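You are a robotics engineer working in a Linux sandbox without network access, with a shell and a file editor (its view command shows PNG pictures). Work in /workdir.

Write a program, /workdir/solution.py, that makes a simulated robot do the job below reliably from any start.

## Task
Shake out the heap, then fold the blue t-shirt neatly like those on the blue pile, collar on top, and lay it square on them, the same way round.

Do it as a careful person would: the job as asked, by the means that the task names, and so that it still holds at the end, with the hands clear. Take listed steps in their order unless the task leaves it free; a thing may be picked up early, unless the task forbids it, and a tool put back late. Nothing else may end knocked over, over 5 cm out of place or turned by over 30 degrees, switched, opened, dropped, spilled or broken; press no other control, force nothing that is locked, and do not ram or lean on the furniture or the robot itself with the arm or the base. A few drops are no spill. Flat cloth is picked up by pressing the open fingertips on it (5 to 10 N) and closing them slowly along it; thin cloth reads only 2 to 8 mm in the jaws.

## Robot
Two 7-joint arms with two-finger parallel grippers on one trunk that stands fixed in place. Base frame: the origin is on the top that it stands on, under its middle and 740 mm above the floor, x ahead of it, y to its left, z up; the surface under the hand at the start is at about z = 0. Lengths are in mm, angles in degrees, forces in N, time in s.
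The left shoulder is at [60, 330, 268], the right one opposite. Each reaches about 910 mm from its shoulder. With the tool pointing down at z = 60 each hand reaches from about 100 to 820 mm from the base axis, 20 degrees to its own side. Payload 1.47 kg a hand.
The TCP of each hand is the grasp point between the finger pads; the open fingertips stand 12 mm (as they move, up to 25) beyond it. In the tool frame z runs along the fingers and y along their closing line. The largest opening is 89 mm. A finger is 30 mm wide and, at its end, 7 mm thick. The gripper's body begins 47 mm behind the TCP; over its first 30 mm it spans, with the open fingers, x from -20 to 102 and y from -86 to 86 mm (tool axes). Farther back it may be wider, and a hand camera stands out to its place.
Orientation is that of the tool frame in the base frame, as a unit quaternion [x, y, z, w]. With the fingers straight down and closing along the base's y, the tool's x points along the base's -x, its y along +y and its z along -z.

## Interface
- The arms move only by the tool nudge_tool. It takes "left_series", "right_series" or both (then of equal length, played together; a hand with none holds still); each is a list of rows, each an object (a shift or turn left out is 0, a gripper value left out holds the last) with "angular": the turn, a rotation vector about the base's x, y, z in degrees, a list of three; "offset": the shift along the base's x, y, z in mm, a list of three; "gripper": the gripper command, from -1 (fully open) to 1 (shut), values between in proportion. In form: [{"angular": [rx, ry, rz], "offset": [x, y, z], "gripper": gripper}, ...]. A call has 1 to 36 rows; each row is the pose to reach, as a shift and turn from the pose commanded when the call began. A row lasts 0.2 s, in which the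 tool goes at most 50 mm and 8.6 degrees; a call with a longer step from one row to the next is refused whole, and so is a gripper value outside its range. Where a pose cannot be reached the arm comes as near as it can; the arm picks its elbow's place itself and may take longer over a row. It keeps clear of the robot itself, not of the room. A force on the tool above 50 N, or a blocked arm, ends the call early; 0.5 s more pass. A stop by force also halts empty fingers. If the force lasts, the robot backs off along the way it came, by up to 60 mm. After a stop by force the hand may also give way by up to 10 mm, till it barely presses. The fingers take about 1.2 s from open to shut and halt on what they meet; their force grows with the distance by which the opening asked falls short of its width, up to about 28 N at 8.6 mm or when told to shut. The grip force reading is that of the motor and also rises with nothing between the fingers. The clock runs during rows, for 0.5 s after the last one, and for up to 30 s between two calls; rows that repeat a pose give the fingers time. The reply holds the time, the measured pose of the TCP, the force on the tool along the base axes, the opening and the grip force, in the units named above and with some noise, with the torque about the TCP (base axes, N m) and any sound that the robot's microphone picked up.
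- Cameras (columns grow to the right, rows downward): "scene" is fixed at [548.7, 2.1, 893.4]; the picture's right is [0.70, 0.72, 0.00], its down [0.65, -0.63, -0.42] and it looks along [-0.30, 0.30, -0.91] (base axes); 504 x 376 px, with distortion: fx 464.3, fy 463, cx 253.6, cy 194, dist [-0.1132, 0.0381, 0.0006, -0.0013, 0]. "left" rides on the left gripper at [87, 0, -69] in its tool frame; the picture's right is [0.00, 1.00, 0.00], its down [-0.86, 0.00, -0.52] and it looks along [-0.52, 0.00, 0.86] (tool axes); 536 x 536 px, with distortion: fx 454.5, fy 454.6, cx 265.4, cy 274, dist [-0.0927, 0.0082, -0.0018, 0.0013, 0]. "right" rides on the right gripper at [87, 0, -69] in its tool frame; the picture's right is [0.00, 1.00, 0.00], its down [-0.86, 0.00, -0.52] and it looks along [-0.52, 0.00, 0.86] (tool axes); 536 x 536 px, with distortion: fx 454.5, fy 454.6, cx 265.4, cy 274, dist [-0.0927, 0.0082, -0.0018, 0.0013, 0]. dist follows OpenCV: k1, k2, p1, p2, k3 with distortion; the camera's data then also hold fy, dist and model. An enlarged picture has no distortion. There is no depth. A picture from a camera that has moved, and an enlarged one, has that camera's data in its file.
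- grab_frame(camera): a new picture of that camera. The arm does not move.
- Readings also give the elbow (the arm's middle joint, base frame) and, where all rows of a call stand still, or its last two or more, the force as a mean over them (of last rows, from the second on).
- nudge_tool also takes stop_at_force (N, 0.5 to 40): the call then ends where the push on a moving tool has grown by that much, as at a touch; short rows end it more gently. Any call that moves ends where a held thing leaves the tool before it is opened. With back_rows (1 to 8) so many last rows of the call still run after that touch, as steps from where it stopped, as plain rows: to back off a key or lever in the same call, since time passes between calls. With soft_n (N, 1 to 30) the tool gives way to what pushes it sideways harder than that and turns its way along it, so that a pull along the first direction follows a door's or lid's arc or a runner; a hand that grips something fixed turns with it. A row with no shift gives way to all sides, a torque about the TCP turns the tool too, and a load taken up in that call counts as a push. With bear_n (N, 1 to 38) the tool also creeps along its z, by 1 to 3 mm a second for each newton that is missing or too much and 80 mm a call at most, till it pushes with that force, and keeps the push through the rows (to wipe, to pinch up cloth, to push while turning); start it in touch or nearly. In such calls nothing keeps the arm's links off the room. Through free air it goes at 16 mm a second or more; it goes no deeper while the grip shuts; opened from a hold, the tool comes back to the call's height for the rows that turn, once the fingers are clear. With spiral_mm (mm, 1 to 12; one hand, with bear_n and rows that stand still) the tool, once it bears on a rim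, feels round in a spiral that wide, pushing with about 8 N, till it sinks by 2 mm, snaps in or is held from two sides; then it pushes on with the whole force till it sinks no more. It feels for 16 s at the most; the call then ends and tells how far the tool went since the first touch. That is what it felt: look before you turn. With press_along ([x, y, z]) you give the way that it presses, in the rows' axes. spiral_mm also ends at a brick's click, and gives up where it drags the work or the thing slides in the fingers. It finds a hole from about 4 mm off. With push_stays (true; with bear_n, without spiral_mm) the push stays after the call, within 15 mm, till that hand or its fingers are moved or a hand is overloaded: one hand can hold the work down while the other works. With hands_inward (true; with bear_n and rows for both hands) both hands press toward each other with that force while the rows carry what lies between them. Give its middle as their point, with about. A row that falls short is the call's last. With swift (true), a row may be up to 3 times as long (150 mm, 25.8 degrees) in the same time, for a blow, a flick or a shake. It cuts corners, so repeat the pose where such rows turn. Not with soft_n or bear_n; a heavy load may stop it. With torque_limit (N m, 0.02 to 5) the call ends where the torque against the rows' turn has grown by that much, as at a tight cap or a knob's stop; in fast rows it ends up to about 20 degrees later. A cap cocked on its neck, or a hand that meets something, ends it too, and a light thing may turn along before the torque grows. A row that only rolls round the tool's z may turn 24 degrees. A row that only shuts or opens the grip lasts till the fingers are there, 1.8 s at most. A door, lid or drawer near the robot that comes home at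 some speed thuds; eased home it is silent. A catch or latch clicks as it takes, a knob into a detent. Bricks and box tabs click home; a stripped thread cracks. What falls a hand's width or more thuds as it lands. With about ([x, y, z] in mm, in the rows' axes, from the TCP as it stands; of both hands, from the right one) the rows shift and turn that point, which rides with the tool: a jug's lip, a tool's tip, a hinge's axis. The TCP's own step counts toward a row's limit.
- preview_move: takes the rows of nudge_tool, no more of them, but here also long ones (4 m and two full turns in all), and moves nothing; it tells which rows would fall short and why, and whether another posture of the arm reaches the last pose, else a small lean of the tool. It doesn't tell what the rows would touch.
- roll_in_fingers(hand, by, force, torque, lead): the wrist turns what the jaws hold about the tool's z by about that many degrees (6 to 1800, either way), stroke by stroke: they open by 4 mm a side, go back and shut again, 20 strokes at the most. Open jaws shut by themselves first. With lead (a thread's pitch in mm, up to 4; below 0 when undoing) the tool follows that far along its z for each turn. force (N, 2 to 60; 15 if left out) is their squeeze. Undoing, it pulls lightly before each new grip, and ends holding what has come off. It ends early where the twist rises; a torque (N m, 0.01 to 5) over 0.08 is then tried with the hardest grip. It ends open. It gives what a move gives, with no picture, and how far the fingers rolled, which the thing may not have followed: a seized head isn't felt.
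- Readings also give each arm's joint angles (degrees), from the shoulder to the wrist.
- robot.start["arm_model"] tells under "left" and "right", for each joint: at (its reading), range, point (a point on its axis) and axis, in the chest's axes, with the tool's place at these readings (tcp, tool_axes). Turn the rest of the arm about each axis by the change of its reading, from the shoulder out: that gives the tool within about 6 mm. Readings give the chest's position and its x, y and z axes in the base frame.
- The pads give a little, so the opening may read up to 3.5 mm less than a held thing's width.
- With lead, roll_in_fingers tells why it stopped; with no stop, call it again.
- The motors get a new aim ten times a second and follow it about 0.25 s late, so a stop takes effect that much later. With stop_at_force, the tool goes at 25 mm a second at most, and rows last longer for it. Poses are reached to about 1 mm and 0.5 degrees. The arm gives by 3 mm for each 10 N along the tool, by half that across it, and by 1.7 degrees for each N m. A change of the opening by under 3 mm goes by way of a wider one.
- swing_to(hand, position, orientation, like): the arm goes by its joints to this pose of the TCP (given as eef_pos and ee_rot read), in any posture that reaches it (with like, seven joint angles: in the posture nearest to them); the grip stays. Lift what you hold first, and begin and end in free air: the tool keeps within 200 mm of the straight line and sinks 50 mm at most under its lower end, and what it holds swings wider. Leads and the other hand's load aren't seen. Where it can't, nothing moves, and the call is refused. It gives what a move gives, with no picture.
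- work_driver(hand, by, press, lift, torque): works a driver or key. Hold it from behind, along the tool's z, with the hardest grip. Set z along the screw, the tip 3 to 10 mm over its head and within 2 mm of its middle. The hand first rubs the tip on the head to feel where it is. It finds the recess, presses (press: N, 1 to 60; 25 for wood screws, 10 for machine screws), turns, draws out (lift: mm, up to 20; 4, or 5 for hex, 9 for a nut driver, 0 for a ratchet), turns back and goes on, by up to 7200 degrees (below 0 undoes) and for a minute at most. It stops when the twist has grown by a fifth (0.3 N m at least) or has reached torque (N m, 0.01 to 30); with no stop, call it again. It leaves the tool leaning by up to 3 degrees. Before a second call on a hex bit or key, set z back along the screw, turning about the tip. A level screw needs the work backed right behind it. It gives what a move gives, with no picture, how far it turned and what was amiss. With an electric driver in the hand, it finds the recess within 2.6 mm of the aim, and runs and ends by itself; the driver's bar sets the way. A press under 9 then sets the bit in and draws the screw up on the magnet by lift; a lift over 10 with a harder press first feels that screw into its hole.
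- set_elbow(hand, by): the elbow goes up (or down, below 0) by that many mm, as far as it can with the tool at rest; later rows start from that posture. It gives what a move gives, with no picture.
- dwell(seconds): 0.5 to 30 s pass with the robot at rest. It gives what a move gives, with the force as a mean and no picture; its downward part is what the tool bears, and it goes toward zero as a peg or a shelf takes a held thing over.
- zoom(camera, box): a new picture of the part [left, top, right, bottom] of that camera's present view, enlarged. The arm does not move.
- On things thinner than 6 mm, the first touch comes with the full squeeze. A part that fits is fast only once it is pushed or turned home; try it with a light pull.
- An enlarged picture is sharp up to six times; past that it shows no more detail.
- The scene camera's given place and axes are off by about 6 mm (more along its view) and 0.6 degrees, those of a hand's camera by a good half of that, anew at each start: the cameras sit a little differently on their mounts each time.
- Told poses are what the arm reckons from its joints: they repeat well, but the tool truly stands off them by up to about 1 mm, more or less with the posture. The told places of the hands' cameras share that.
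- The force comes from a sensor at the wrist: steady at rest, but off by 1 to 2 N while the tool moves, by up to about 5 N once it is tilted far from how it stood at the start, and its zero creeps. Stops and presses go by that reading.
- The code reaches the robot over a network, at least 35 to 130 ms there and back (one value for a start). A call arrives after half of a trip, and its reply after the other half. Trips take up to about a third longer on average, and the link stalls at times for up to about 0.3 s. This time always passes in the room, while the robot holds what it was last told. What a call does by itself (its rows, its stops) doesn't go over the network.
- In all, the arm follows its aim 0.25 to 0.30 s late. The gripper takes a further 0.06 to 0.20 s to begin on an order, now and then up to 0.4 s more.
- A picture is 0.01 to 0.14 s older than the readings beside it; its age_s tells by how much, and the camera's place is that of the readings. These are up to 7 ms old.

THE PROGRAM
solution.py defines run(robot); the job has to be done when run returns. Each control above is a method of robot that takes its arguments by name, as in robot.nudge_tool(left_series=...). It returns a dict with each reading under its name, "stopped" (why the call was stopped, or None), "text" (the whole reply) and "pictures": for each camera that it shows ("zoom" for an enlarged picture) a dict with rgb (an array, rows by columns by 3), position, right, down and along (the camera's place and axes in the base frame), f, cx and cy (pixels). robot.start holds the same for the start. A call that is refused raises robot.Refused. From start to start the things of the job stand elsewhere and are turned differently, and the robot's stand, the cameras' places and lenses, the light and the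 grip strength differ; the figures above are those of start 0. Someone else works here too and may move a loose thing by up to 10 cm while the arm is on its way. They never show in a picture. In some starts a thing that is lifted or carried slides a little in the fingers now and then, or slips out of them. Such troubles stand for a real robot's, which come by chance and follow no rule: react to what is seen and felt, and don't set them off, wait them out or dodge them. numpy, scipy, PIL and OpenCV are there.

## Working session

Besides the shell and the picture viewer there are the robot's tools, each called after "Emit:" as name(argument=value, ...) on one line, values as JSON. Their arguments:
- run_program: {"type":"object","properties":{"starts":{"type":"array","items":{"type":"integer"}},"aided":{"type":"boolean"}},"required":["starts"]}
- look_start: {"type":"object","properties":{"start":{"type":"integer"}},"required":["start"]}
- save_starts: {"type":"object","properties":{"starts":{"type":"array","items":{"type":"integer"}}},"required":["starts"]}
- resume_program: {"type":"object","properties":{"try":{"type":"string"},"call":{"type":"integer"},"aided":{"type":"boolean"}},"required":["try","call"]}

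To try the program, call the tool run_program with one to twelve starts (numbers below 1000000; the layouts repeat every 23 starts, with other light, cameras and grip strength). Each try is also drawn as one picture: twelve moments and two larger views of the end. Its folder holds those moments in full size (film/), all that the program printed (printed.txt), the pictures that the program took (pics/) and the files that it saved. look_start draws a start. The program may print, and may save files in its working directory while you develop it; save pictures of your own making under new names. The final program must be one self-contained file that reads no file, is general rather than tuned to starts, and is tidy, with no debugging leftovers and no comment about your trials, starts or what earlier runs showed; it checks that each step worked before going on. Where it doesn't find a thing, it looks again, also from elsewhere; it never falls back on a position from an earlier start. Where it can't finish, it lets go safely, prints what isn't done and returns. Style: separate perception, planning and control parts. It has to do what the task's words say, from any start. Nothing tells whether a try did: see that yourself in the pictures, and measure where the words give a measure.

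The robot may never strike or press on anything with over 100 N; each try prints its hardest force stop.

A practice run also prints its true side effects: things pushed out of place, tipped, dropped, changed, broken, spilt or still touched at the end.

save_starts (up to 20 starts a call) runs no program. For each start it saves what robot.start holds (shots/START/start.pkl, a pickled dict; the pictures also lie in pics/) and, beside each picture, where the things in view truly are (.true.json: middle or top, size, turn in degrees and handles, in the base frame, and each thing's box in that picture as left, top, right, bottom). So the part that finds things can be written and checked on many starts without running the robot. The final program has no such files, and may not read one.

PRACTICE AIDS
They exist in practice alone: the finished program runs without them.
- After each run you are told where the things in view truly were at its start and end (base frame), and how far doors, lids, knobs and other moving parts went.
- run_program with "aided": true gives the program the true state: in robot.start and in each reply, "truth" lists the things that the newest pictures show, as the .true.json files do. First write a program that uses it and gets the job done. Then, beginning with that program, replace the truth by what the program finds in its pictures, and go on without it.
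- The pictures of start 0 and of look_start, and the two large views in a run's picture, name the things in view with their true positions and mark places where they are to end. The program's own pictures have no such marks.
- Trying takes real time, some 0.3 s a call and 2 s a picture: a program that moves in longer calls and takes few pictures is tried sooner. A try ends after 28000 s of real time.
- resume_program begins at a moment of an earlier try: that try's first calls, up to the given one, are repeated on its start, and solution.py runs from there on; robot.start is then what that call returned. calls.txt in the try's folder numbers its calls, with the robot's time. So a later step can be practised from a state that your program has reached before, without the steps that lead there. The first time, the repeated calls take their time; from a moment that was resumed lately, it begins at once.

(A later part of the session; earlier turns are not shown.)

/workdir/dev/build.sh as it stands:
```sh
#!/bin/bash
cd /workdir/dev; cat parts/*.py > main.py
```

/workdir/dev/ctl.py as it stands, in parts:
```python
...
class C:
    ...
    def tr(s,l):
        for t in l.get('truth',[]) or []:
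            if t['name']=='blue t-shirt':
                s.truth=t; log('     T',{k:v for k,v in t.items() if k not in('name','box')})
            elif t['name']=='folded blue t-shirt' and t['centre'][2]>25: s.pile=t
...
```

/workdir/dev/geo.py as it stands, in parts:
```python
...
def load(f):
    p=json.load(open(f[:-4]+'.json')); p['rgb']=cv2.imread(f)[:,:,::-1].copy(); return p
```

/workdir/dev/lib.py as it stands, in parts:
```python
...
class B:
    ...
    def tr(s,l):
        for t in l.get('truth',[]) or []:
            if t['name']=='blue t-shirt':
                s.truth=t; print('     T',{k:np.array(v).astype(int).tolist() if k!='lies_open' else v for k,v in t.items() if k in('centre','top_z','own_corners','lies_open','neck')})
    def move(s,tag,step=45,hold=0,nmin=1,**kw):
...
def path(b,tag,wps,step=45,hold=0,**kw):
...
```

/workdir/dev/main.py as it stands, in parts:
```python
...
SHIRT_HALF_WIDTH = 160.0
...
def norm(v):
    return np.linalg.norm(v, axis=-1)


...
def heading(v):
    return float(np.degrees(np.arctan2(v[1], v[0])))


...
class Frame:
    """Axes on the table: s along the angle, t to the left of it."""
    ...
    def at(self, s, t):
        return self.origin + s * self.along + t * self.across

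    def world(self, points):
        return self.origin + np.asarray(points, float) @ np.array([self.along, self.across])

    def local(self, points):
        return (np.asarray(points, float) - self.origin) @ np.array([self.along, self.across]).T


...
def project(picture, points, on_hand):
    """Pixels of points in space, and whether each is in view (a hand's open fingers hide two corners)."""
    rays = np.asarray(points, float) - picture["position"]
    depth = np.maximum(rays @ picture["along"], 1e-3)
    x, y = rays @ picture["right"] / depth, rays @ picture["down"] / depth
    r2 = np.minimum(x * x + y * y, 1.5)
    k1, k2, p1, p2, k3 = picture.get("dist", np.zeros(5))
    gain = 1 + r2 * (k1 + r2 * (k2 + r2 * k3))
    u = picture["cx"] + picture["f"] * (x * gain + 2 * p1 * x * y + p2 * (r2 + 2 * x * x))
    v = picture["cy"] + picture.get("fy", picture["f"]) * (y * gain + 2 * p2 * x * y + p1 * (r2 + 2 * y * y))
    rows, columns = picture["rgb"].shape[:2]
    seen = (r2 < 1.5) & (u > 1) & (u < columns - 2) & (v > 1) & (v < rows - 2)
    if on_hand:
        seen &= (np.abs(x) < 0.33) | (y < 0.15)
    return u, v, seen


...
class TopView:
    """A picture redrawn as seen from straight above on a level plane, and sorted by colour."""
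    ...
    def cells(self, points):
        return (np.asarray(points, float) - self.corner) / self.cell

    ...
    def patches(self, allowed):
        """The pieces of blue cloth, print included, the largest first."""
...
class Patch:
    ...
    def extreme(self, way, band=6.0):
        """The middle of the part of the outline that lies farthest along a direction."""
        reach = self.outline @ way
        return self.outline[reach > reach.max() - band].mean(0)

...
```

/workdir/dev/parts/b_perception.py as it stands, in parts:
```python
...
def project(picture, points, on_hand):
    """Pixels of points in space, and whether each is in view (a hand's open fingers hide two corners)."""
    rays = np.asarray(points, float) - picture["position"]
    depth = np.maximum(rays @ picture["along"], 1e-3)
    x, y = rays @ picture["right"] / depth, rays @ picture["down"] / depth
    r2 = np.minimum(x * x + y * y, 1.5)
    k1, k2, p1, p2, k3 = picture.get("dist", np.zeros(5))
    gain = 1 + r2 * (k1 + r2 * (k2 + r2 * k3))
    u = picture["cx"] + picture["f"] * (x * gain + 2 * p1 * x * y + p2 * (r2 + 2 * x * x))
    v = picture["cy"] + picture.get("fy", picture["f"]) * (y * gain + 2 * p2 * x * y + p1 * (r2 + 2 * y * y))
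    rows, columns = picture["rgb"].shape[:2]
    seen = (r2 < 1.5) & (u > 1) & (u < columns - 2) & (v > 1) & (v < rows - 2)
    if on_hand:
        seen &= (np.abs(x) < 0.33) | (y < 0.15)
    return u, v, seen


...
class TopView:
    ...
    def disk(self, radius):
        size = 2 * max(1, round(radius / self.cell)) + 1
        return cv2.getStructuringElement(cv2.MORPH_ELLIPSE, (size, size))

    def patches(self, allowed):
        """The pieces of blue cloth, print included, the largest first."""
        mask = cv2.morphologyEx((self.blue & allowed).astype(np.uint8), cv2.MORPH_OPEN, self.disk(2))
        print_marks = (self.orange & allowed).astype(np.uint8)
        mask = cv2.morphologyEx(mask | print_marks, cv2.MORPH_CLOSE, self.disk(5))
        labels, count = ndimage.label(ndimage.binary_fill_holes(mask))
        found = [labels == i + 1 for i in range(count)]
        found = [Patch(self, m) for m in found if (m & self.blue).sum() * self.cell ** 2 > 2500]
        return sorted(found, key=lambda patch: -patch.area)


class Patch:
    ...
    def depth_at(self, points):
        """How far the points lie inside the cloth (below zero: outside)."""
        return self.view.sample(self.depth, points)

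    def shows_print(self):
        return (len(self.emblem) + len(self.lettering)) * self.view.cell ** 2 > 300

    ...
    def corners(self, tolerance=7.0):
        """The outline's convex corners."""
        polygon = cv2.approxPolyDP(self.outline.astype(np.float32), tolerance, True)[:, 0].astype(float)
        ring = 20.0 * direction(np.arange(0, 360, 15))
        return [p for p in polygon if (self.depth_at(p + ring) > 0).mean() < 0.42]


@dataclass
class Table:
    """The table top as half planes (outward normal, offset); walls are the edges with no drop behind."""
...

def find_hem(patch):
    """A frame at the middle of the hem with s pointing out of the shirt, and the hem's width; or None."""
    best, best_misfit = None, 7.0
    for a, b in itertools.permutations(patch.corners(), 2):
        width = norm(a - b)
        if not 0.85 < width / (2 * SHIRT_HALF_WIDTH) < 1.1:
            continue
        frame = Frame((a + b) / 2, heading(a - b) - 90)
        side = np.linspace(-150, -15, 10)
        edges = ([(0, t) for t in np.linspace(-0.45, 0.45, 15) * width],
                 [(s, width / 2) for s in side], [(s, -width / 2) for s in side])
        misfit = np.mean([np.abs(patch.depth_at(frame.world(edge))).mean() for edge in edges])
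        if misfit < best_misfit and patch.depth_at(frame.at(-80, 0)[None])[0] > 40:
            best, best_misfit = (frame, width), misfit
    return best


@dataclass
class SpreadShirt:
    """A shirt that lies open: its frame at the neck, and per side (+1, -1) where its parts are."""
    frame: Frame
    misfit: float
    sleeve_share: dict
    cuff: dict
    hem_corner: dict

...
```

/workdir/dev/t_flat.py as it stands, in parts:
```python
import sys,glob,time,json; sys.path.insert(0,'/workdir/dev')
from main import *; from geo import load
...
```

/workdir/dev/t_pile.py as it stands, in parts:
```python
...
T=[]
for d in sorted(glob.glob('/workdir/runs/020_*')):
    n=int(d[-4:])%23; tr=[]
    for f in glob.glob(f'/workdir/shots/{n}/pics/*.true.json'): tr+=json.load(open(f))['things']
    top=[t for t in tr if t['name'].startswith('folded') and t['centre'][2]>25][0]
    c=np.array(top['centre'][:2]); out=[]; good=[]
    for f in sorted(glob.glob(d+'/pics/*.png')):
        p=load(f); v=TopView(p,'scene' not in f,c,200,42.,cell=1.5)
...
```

View /workdir/view/a.png

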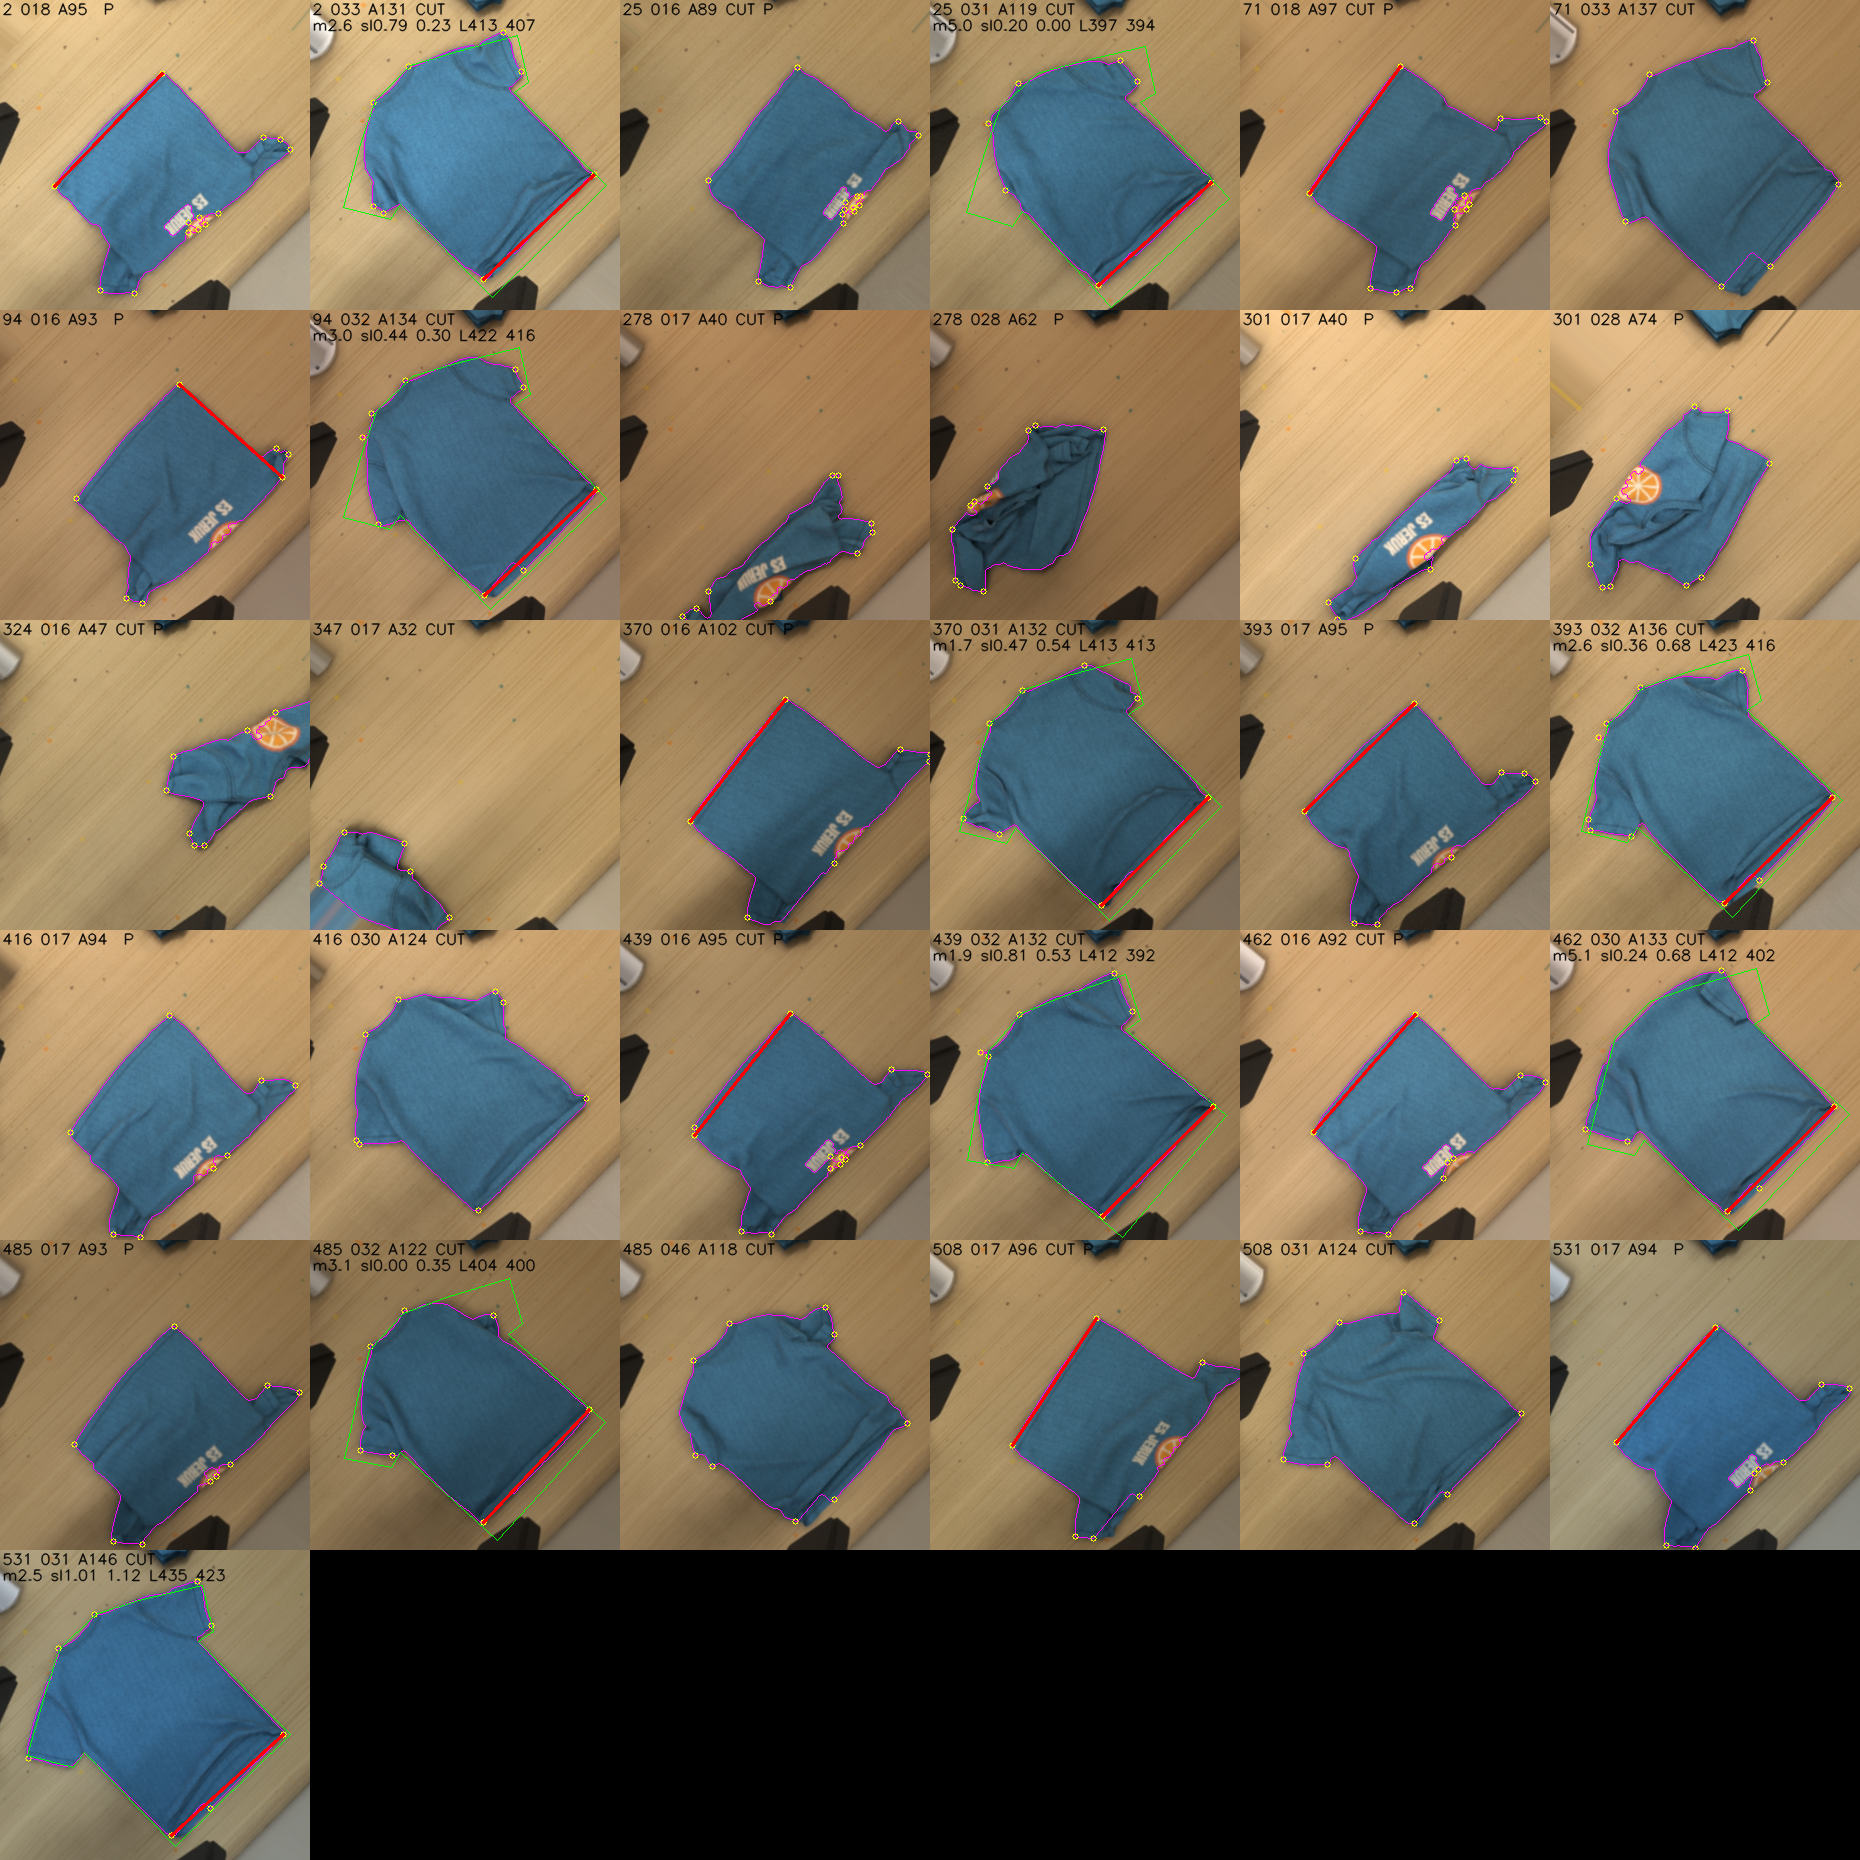

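```bash
cd /workdir; python3 - <<'EOF'
p='dev/parts/b_perception.py'; s=open(p).read()
s=s.replace("seen &= (np.abs(x) < 0.33) | (y < 0.15)","seen &= (np.abs(x) < np.maximum(0.33, 0.47 - 0.33 * y)) | (y < 0.15)")
old=s[s.index("def find_hem(patch):"):s.index("@dataclass\nclass SpreadShirt")]
new='''def find_hem(patch):
    """A frame at the middle of the hem with s pointing out of the shirt, and the hem's width; or None."""
    across, side = np.linspace(-0.9, 0.9, 15), np.linspace(-150, -15, 10)
    marks = np.vstack([patch.emblem, patch.lettering])
    best, lowest = None, 17.0
    for a, b in itertools.permutations(patch.corners(), 2):
        frame, width = Frame((a + b) / 2, heading(a - b) - 90), norm(a - b)
        if not 0.82 < width / (2 * SHIRT_HALF_WIDTH) < 1.1 or patch.depth_at(frame.at(-80, 0)[None])[0] < 40:
            continue
        bulge = patch.depth_at(frame.world(np.c_[0 * across, across * width / 2]))
        misfits = [np.abs(bulge - np.clip(bulge[7], -22, 22) * (1 - across ** 2)).mean()]
        for sign in (1, -1):
            misfits.append(min(np.abs(patch.depth_at(frame.world(np.c_[side, sign * width / 2 + slant * side]))).mean()
                               for slant in np.linspace(-0.15, 0.15, 5)))
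        mirrored = frame.world(frame.local(patch.points[::7]) * [1, -1])
        cost = np.mean(misfits) + 40 * (patch.depth_at(mirrored) < -10).mean()
        if patch.shows_print():
            s, t = frame.local(marks.mean(0))
            cost += 0.1 * abs(t) + 0.1 * max(0.0, s + 170)
        if cost < lowest:
            best, lowest = (frame, width), cost
    return best


'''
s=s.replace(old,new)
old=s[s.index("        print_marks = (self.orange"):s.index("        labels, count = ndimage.label(ndimage.binary_fill_holes(mask))")]
new='''        orange = (self.orange & allowed).astype(np.uint8)
        mask = cv2.morphologyEx(mask | orange, cv2.MORPH_CLOSE, self.disk(4))
        mask |= cv2.morphologyEx(mask, cv2.MORPH_CLOSE, self.disk(24)) & cv2.dilate(orange, self.disk(24))
'''
s=s.replace(old,new)
open(p,'w').write(s)
EOF
dev/build.sh; python3 dev/t_flat.py $(ls runs/019_start*/pics/*left.png runs/009_start{2,25,71,94,117,140,163,186}/pics/*left.png| grep -v 000_) > /dev/null; python3 -c "
import cv2; im=cv2.imread('view/a.png'); cv2.imwrite('view/a.png',cv2.resize(im,None,fx=.75,fy=.75,interpolation=cv2.INTER_AREA))"
```

```text
(no output)
```

View /workdir/view/a.png

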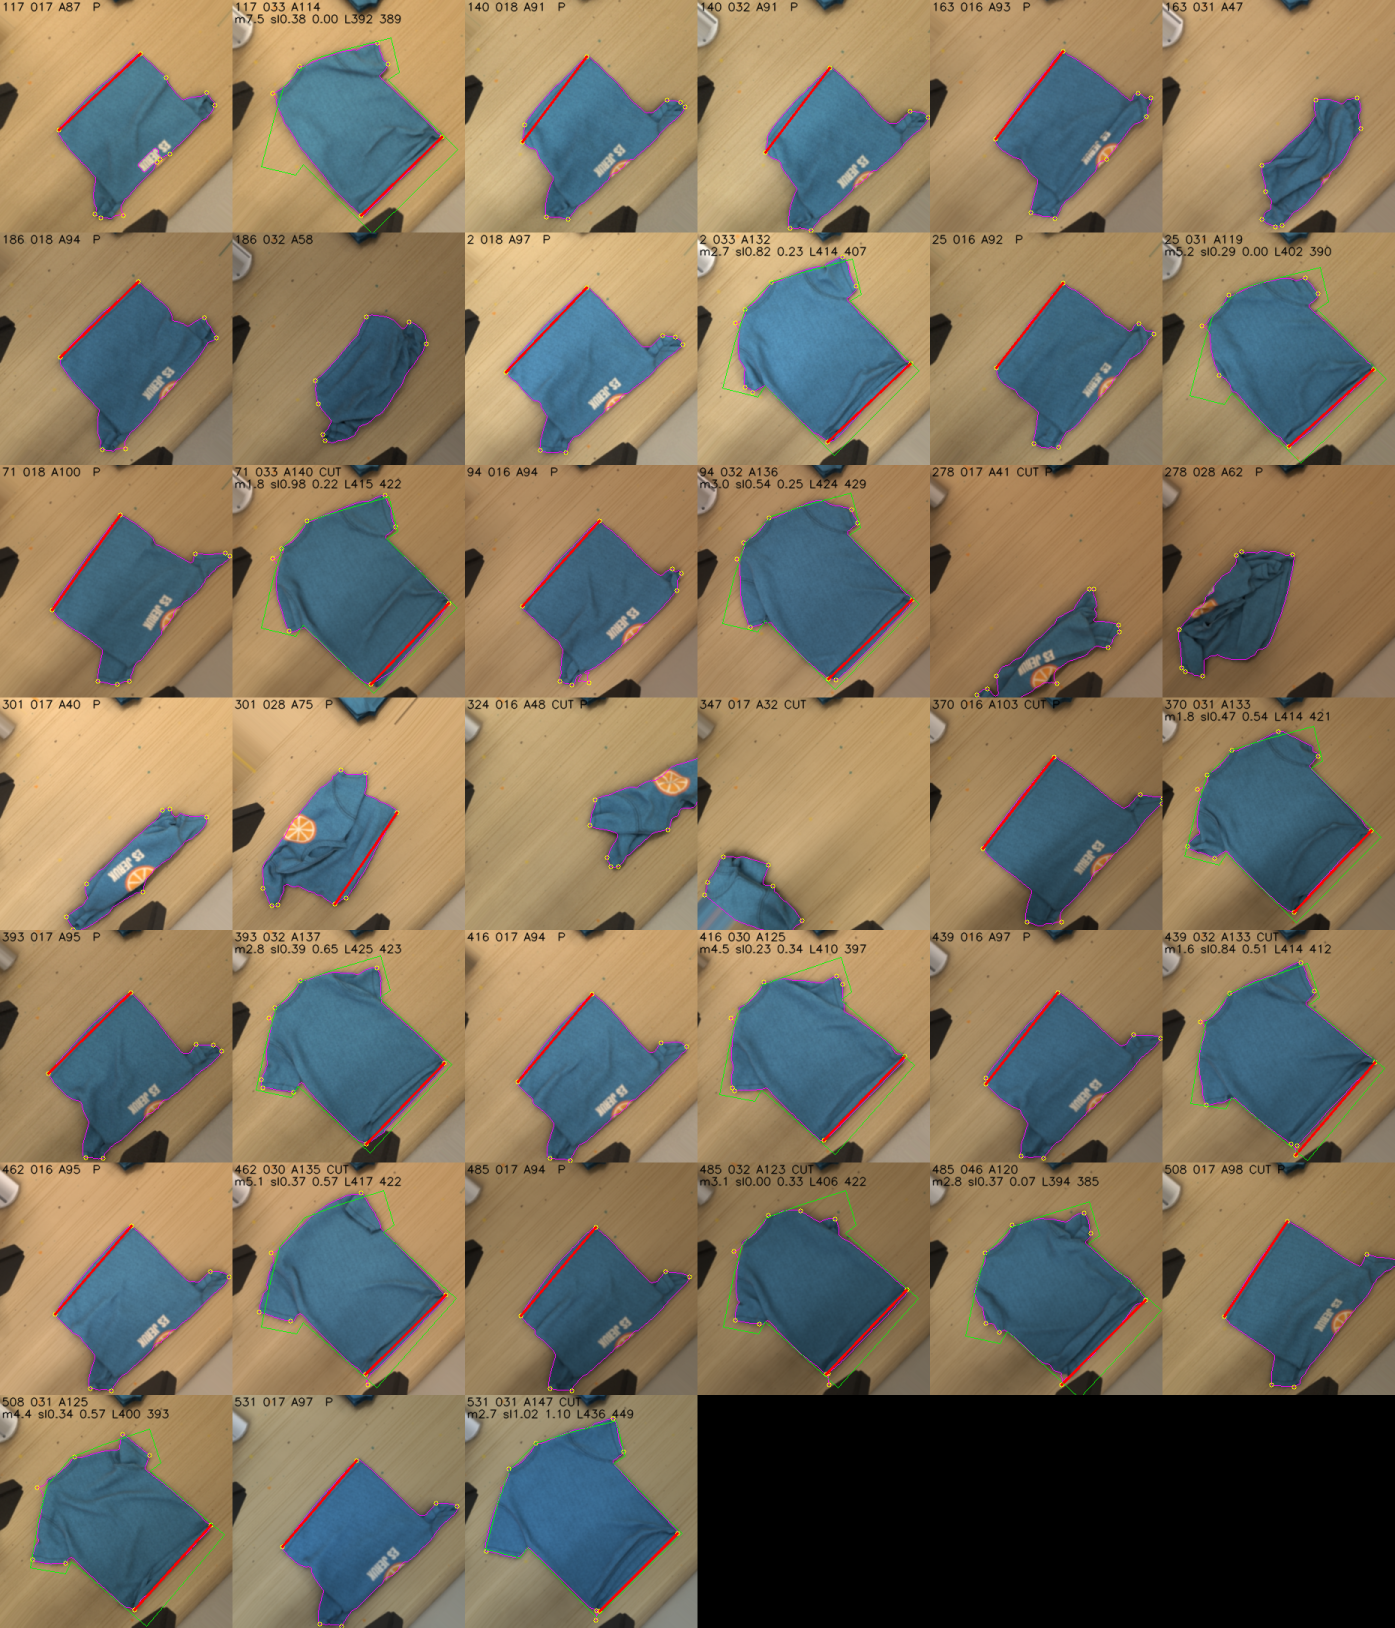

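```bash
cd /workdir; cat > dev/t_heap.py <<'EOF'
import sys,glob,time,json; sys.path.insert(0,'/workdir/dev')
from main import *; from geo import load
T=[]
for d in sorted(glob.glob('/workdir/runs/020_*')):
    n=int(d[-4:])%23; tr=[]
    for f in glob.glob(f'/workdir/shots/{n}/pics/*.true.json'): tr+=json.load(open(f))['things']
    t=[t for t in tr if t['name']=='blue t-shirt'][0]; c=np.array(t['centre'][:2])
    fs=[f for f in sorted(glob.glob(d+'/pics/*.png')) if 'scene' not in f]; f=min(fs,key=lambda f:norm(np.array(load(f)['position'][:2])-c)+1000*(1+load(f)['along'][2])*3)
    p=load(f); v=TopView(p,True,c,170,4.,cell=1.)
    pa=v.patches(np.ones_like(v.seen))[0]; im=v.rgb.astype(np.uint8)[:,:,::-1].copy(); P=lambda q:tuple(v.cells(q).round().astype(int))
    c2,c3=[np.array(t['own_corners'][i][:2]) for i in(2,3)]
    r=heading(c3-c2)-heading([27,201]); F=Frame(c2,r)
    for q in ([550,317],[560,92]): cv2.circle(im,P(F.world(np.array(q)-[526,99])),5,(0,255,0),2)
    for i,q in enumerate(t['own_corners']): cv2.circle(im,P(q[:2]),3,(0,0,255) if i>1 else (0,255,255),-1)
    cv2.circle(im,P(t['neck'][:2]),3,(255,255,255),-1)
    w,V=np.linalg.eigh(np.cov(pa.points.T)); ax=V[:,1]
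    for sg in(1,-1): cv2.circle(im,P(pa.extreme(ax*sg,15)),5,(255,0,255),2)
    for q in pa.corners(): cv2.circle(im,P(q),2,(0,0,0),-1)
    im=im[::-1].copy(); cv2.putText(im,f"{n} {np.round(np.array(p['position'][:2])-c)} {pa.area/1000:.0f}",(2,14),0,.5,(0,0,0),1,16); T.append(im)
cv2.imwrite('/workdir/view/a.png',np.vstack([np.hstack(T[i:i+4]) for i in range(0,len(T),4)]))
EOF
python3 dev/t_heap.py
```

```text
(no output)
```

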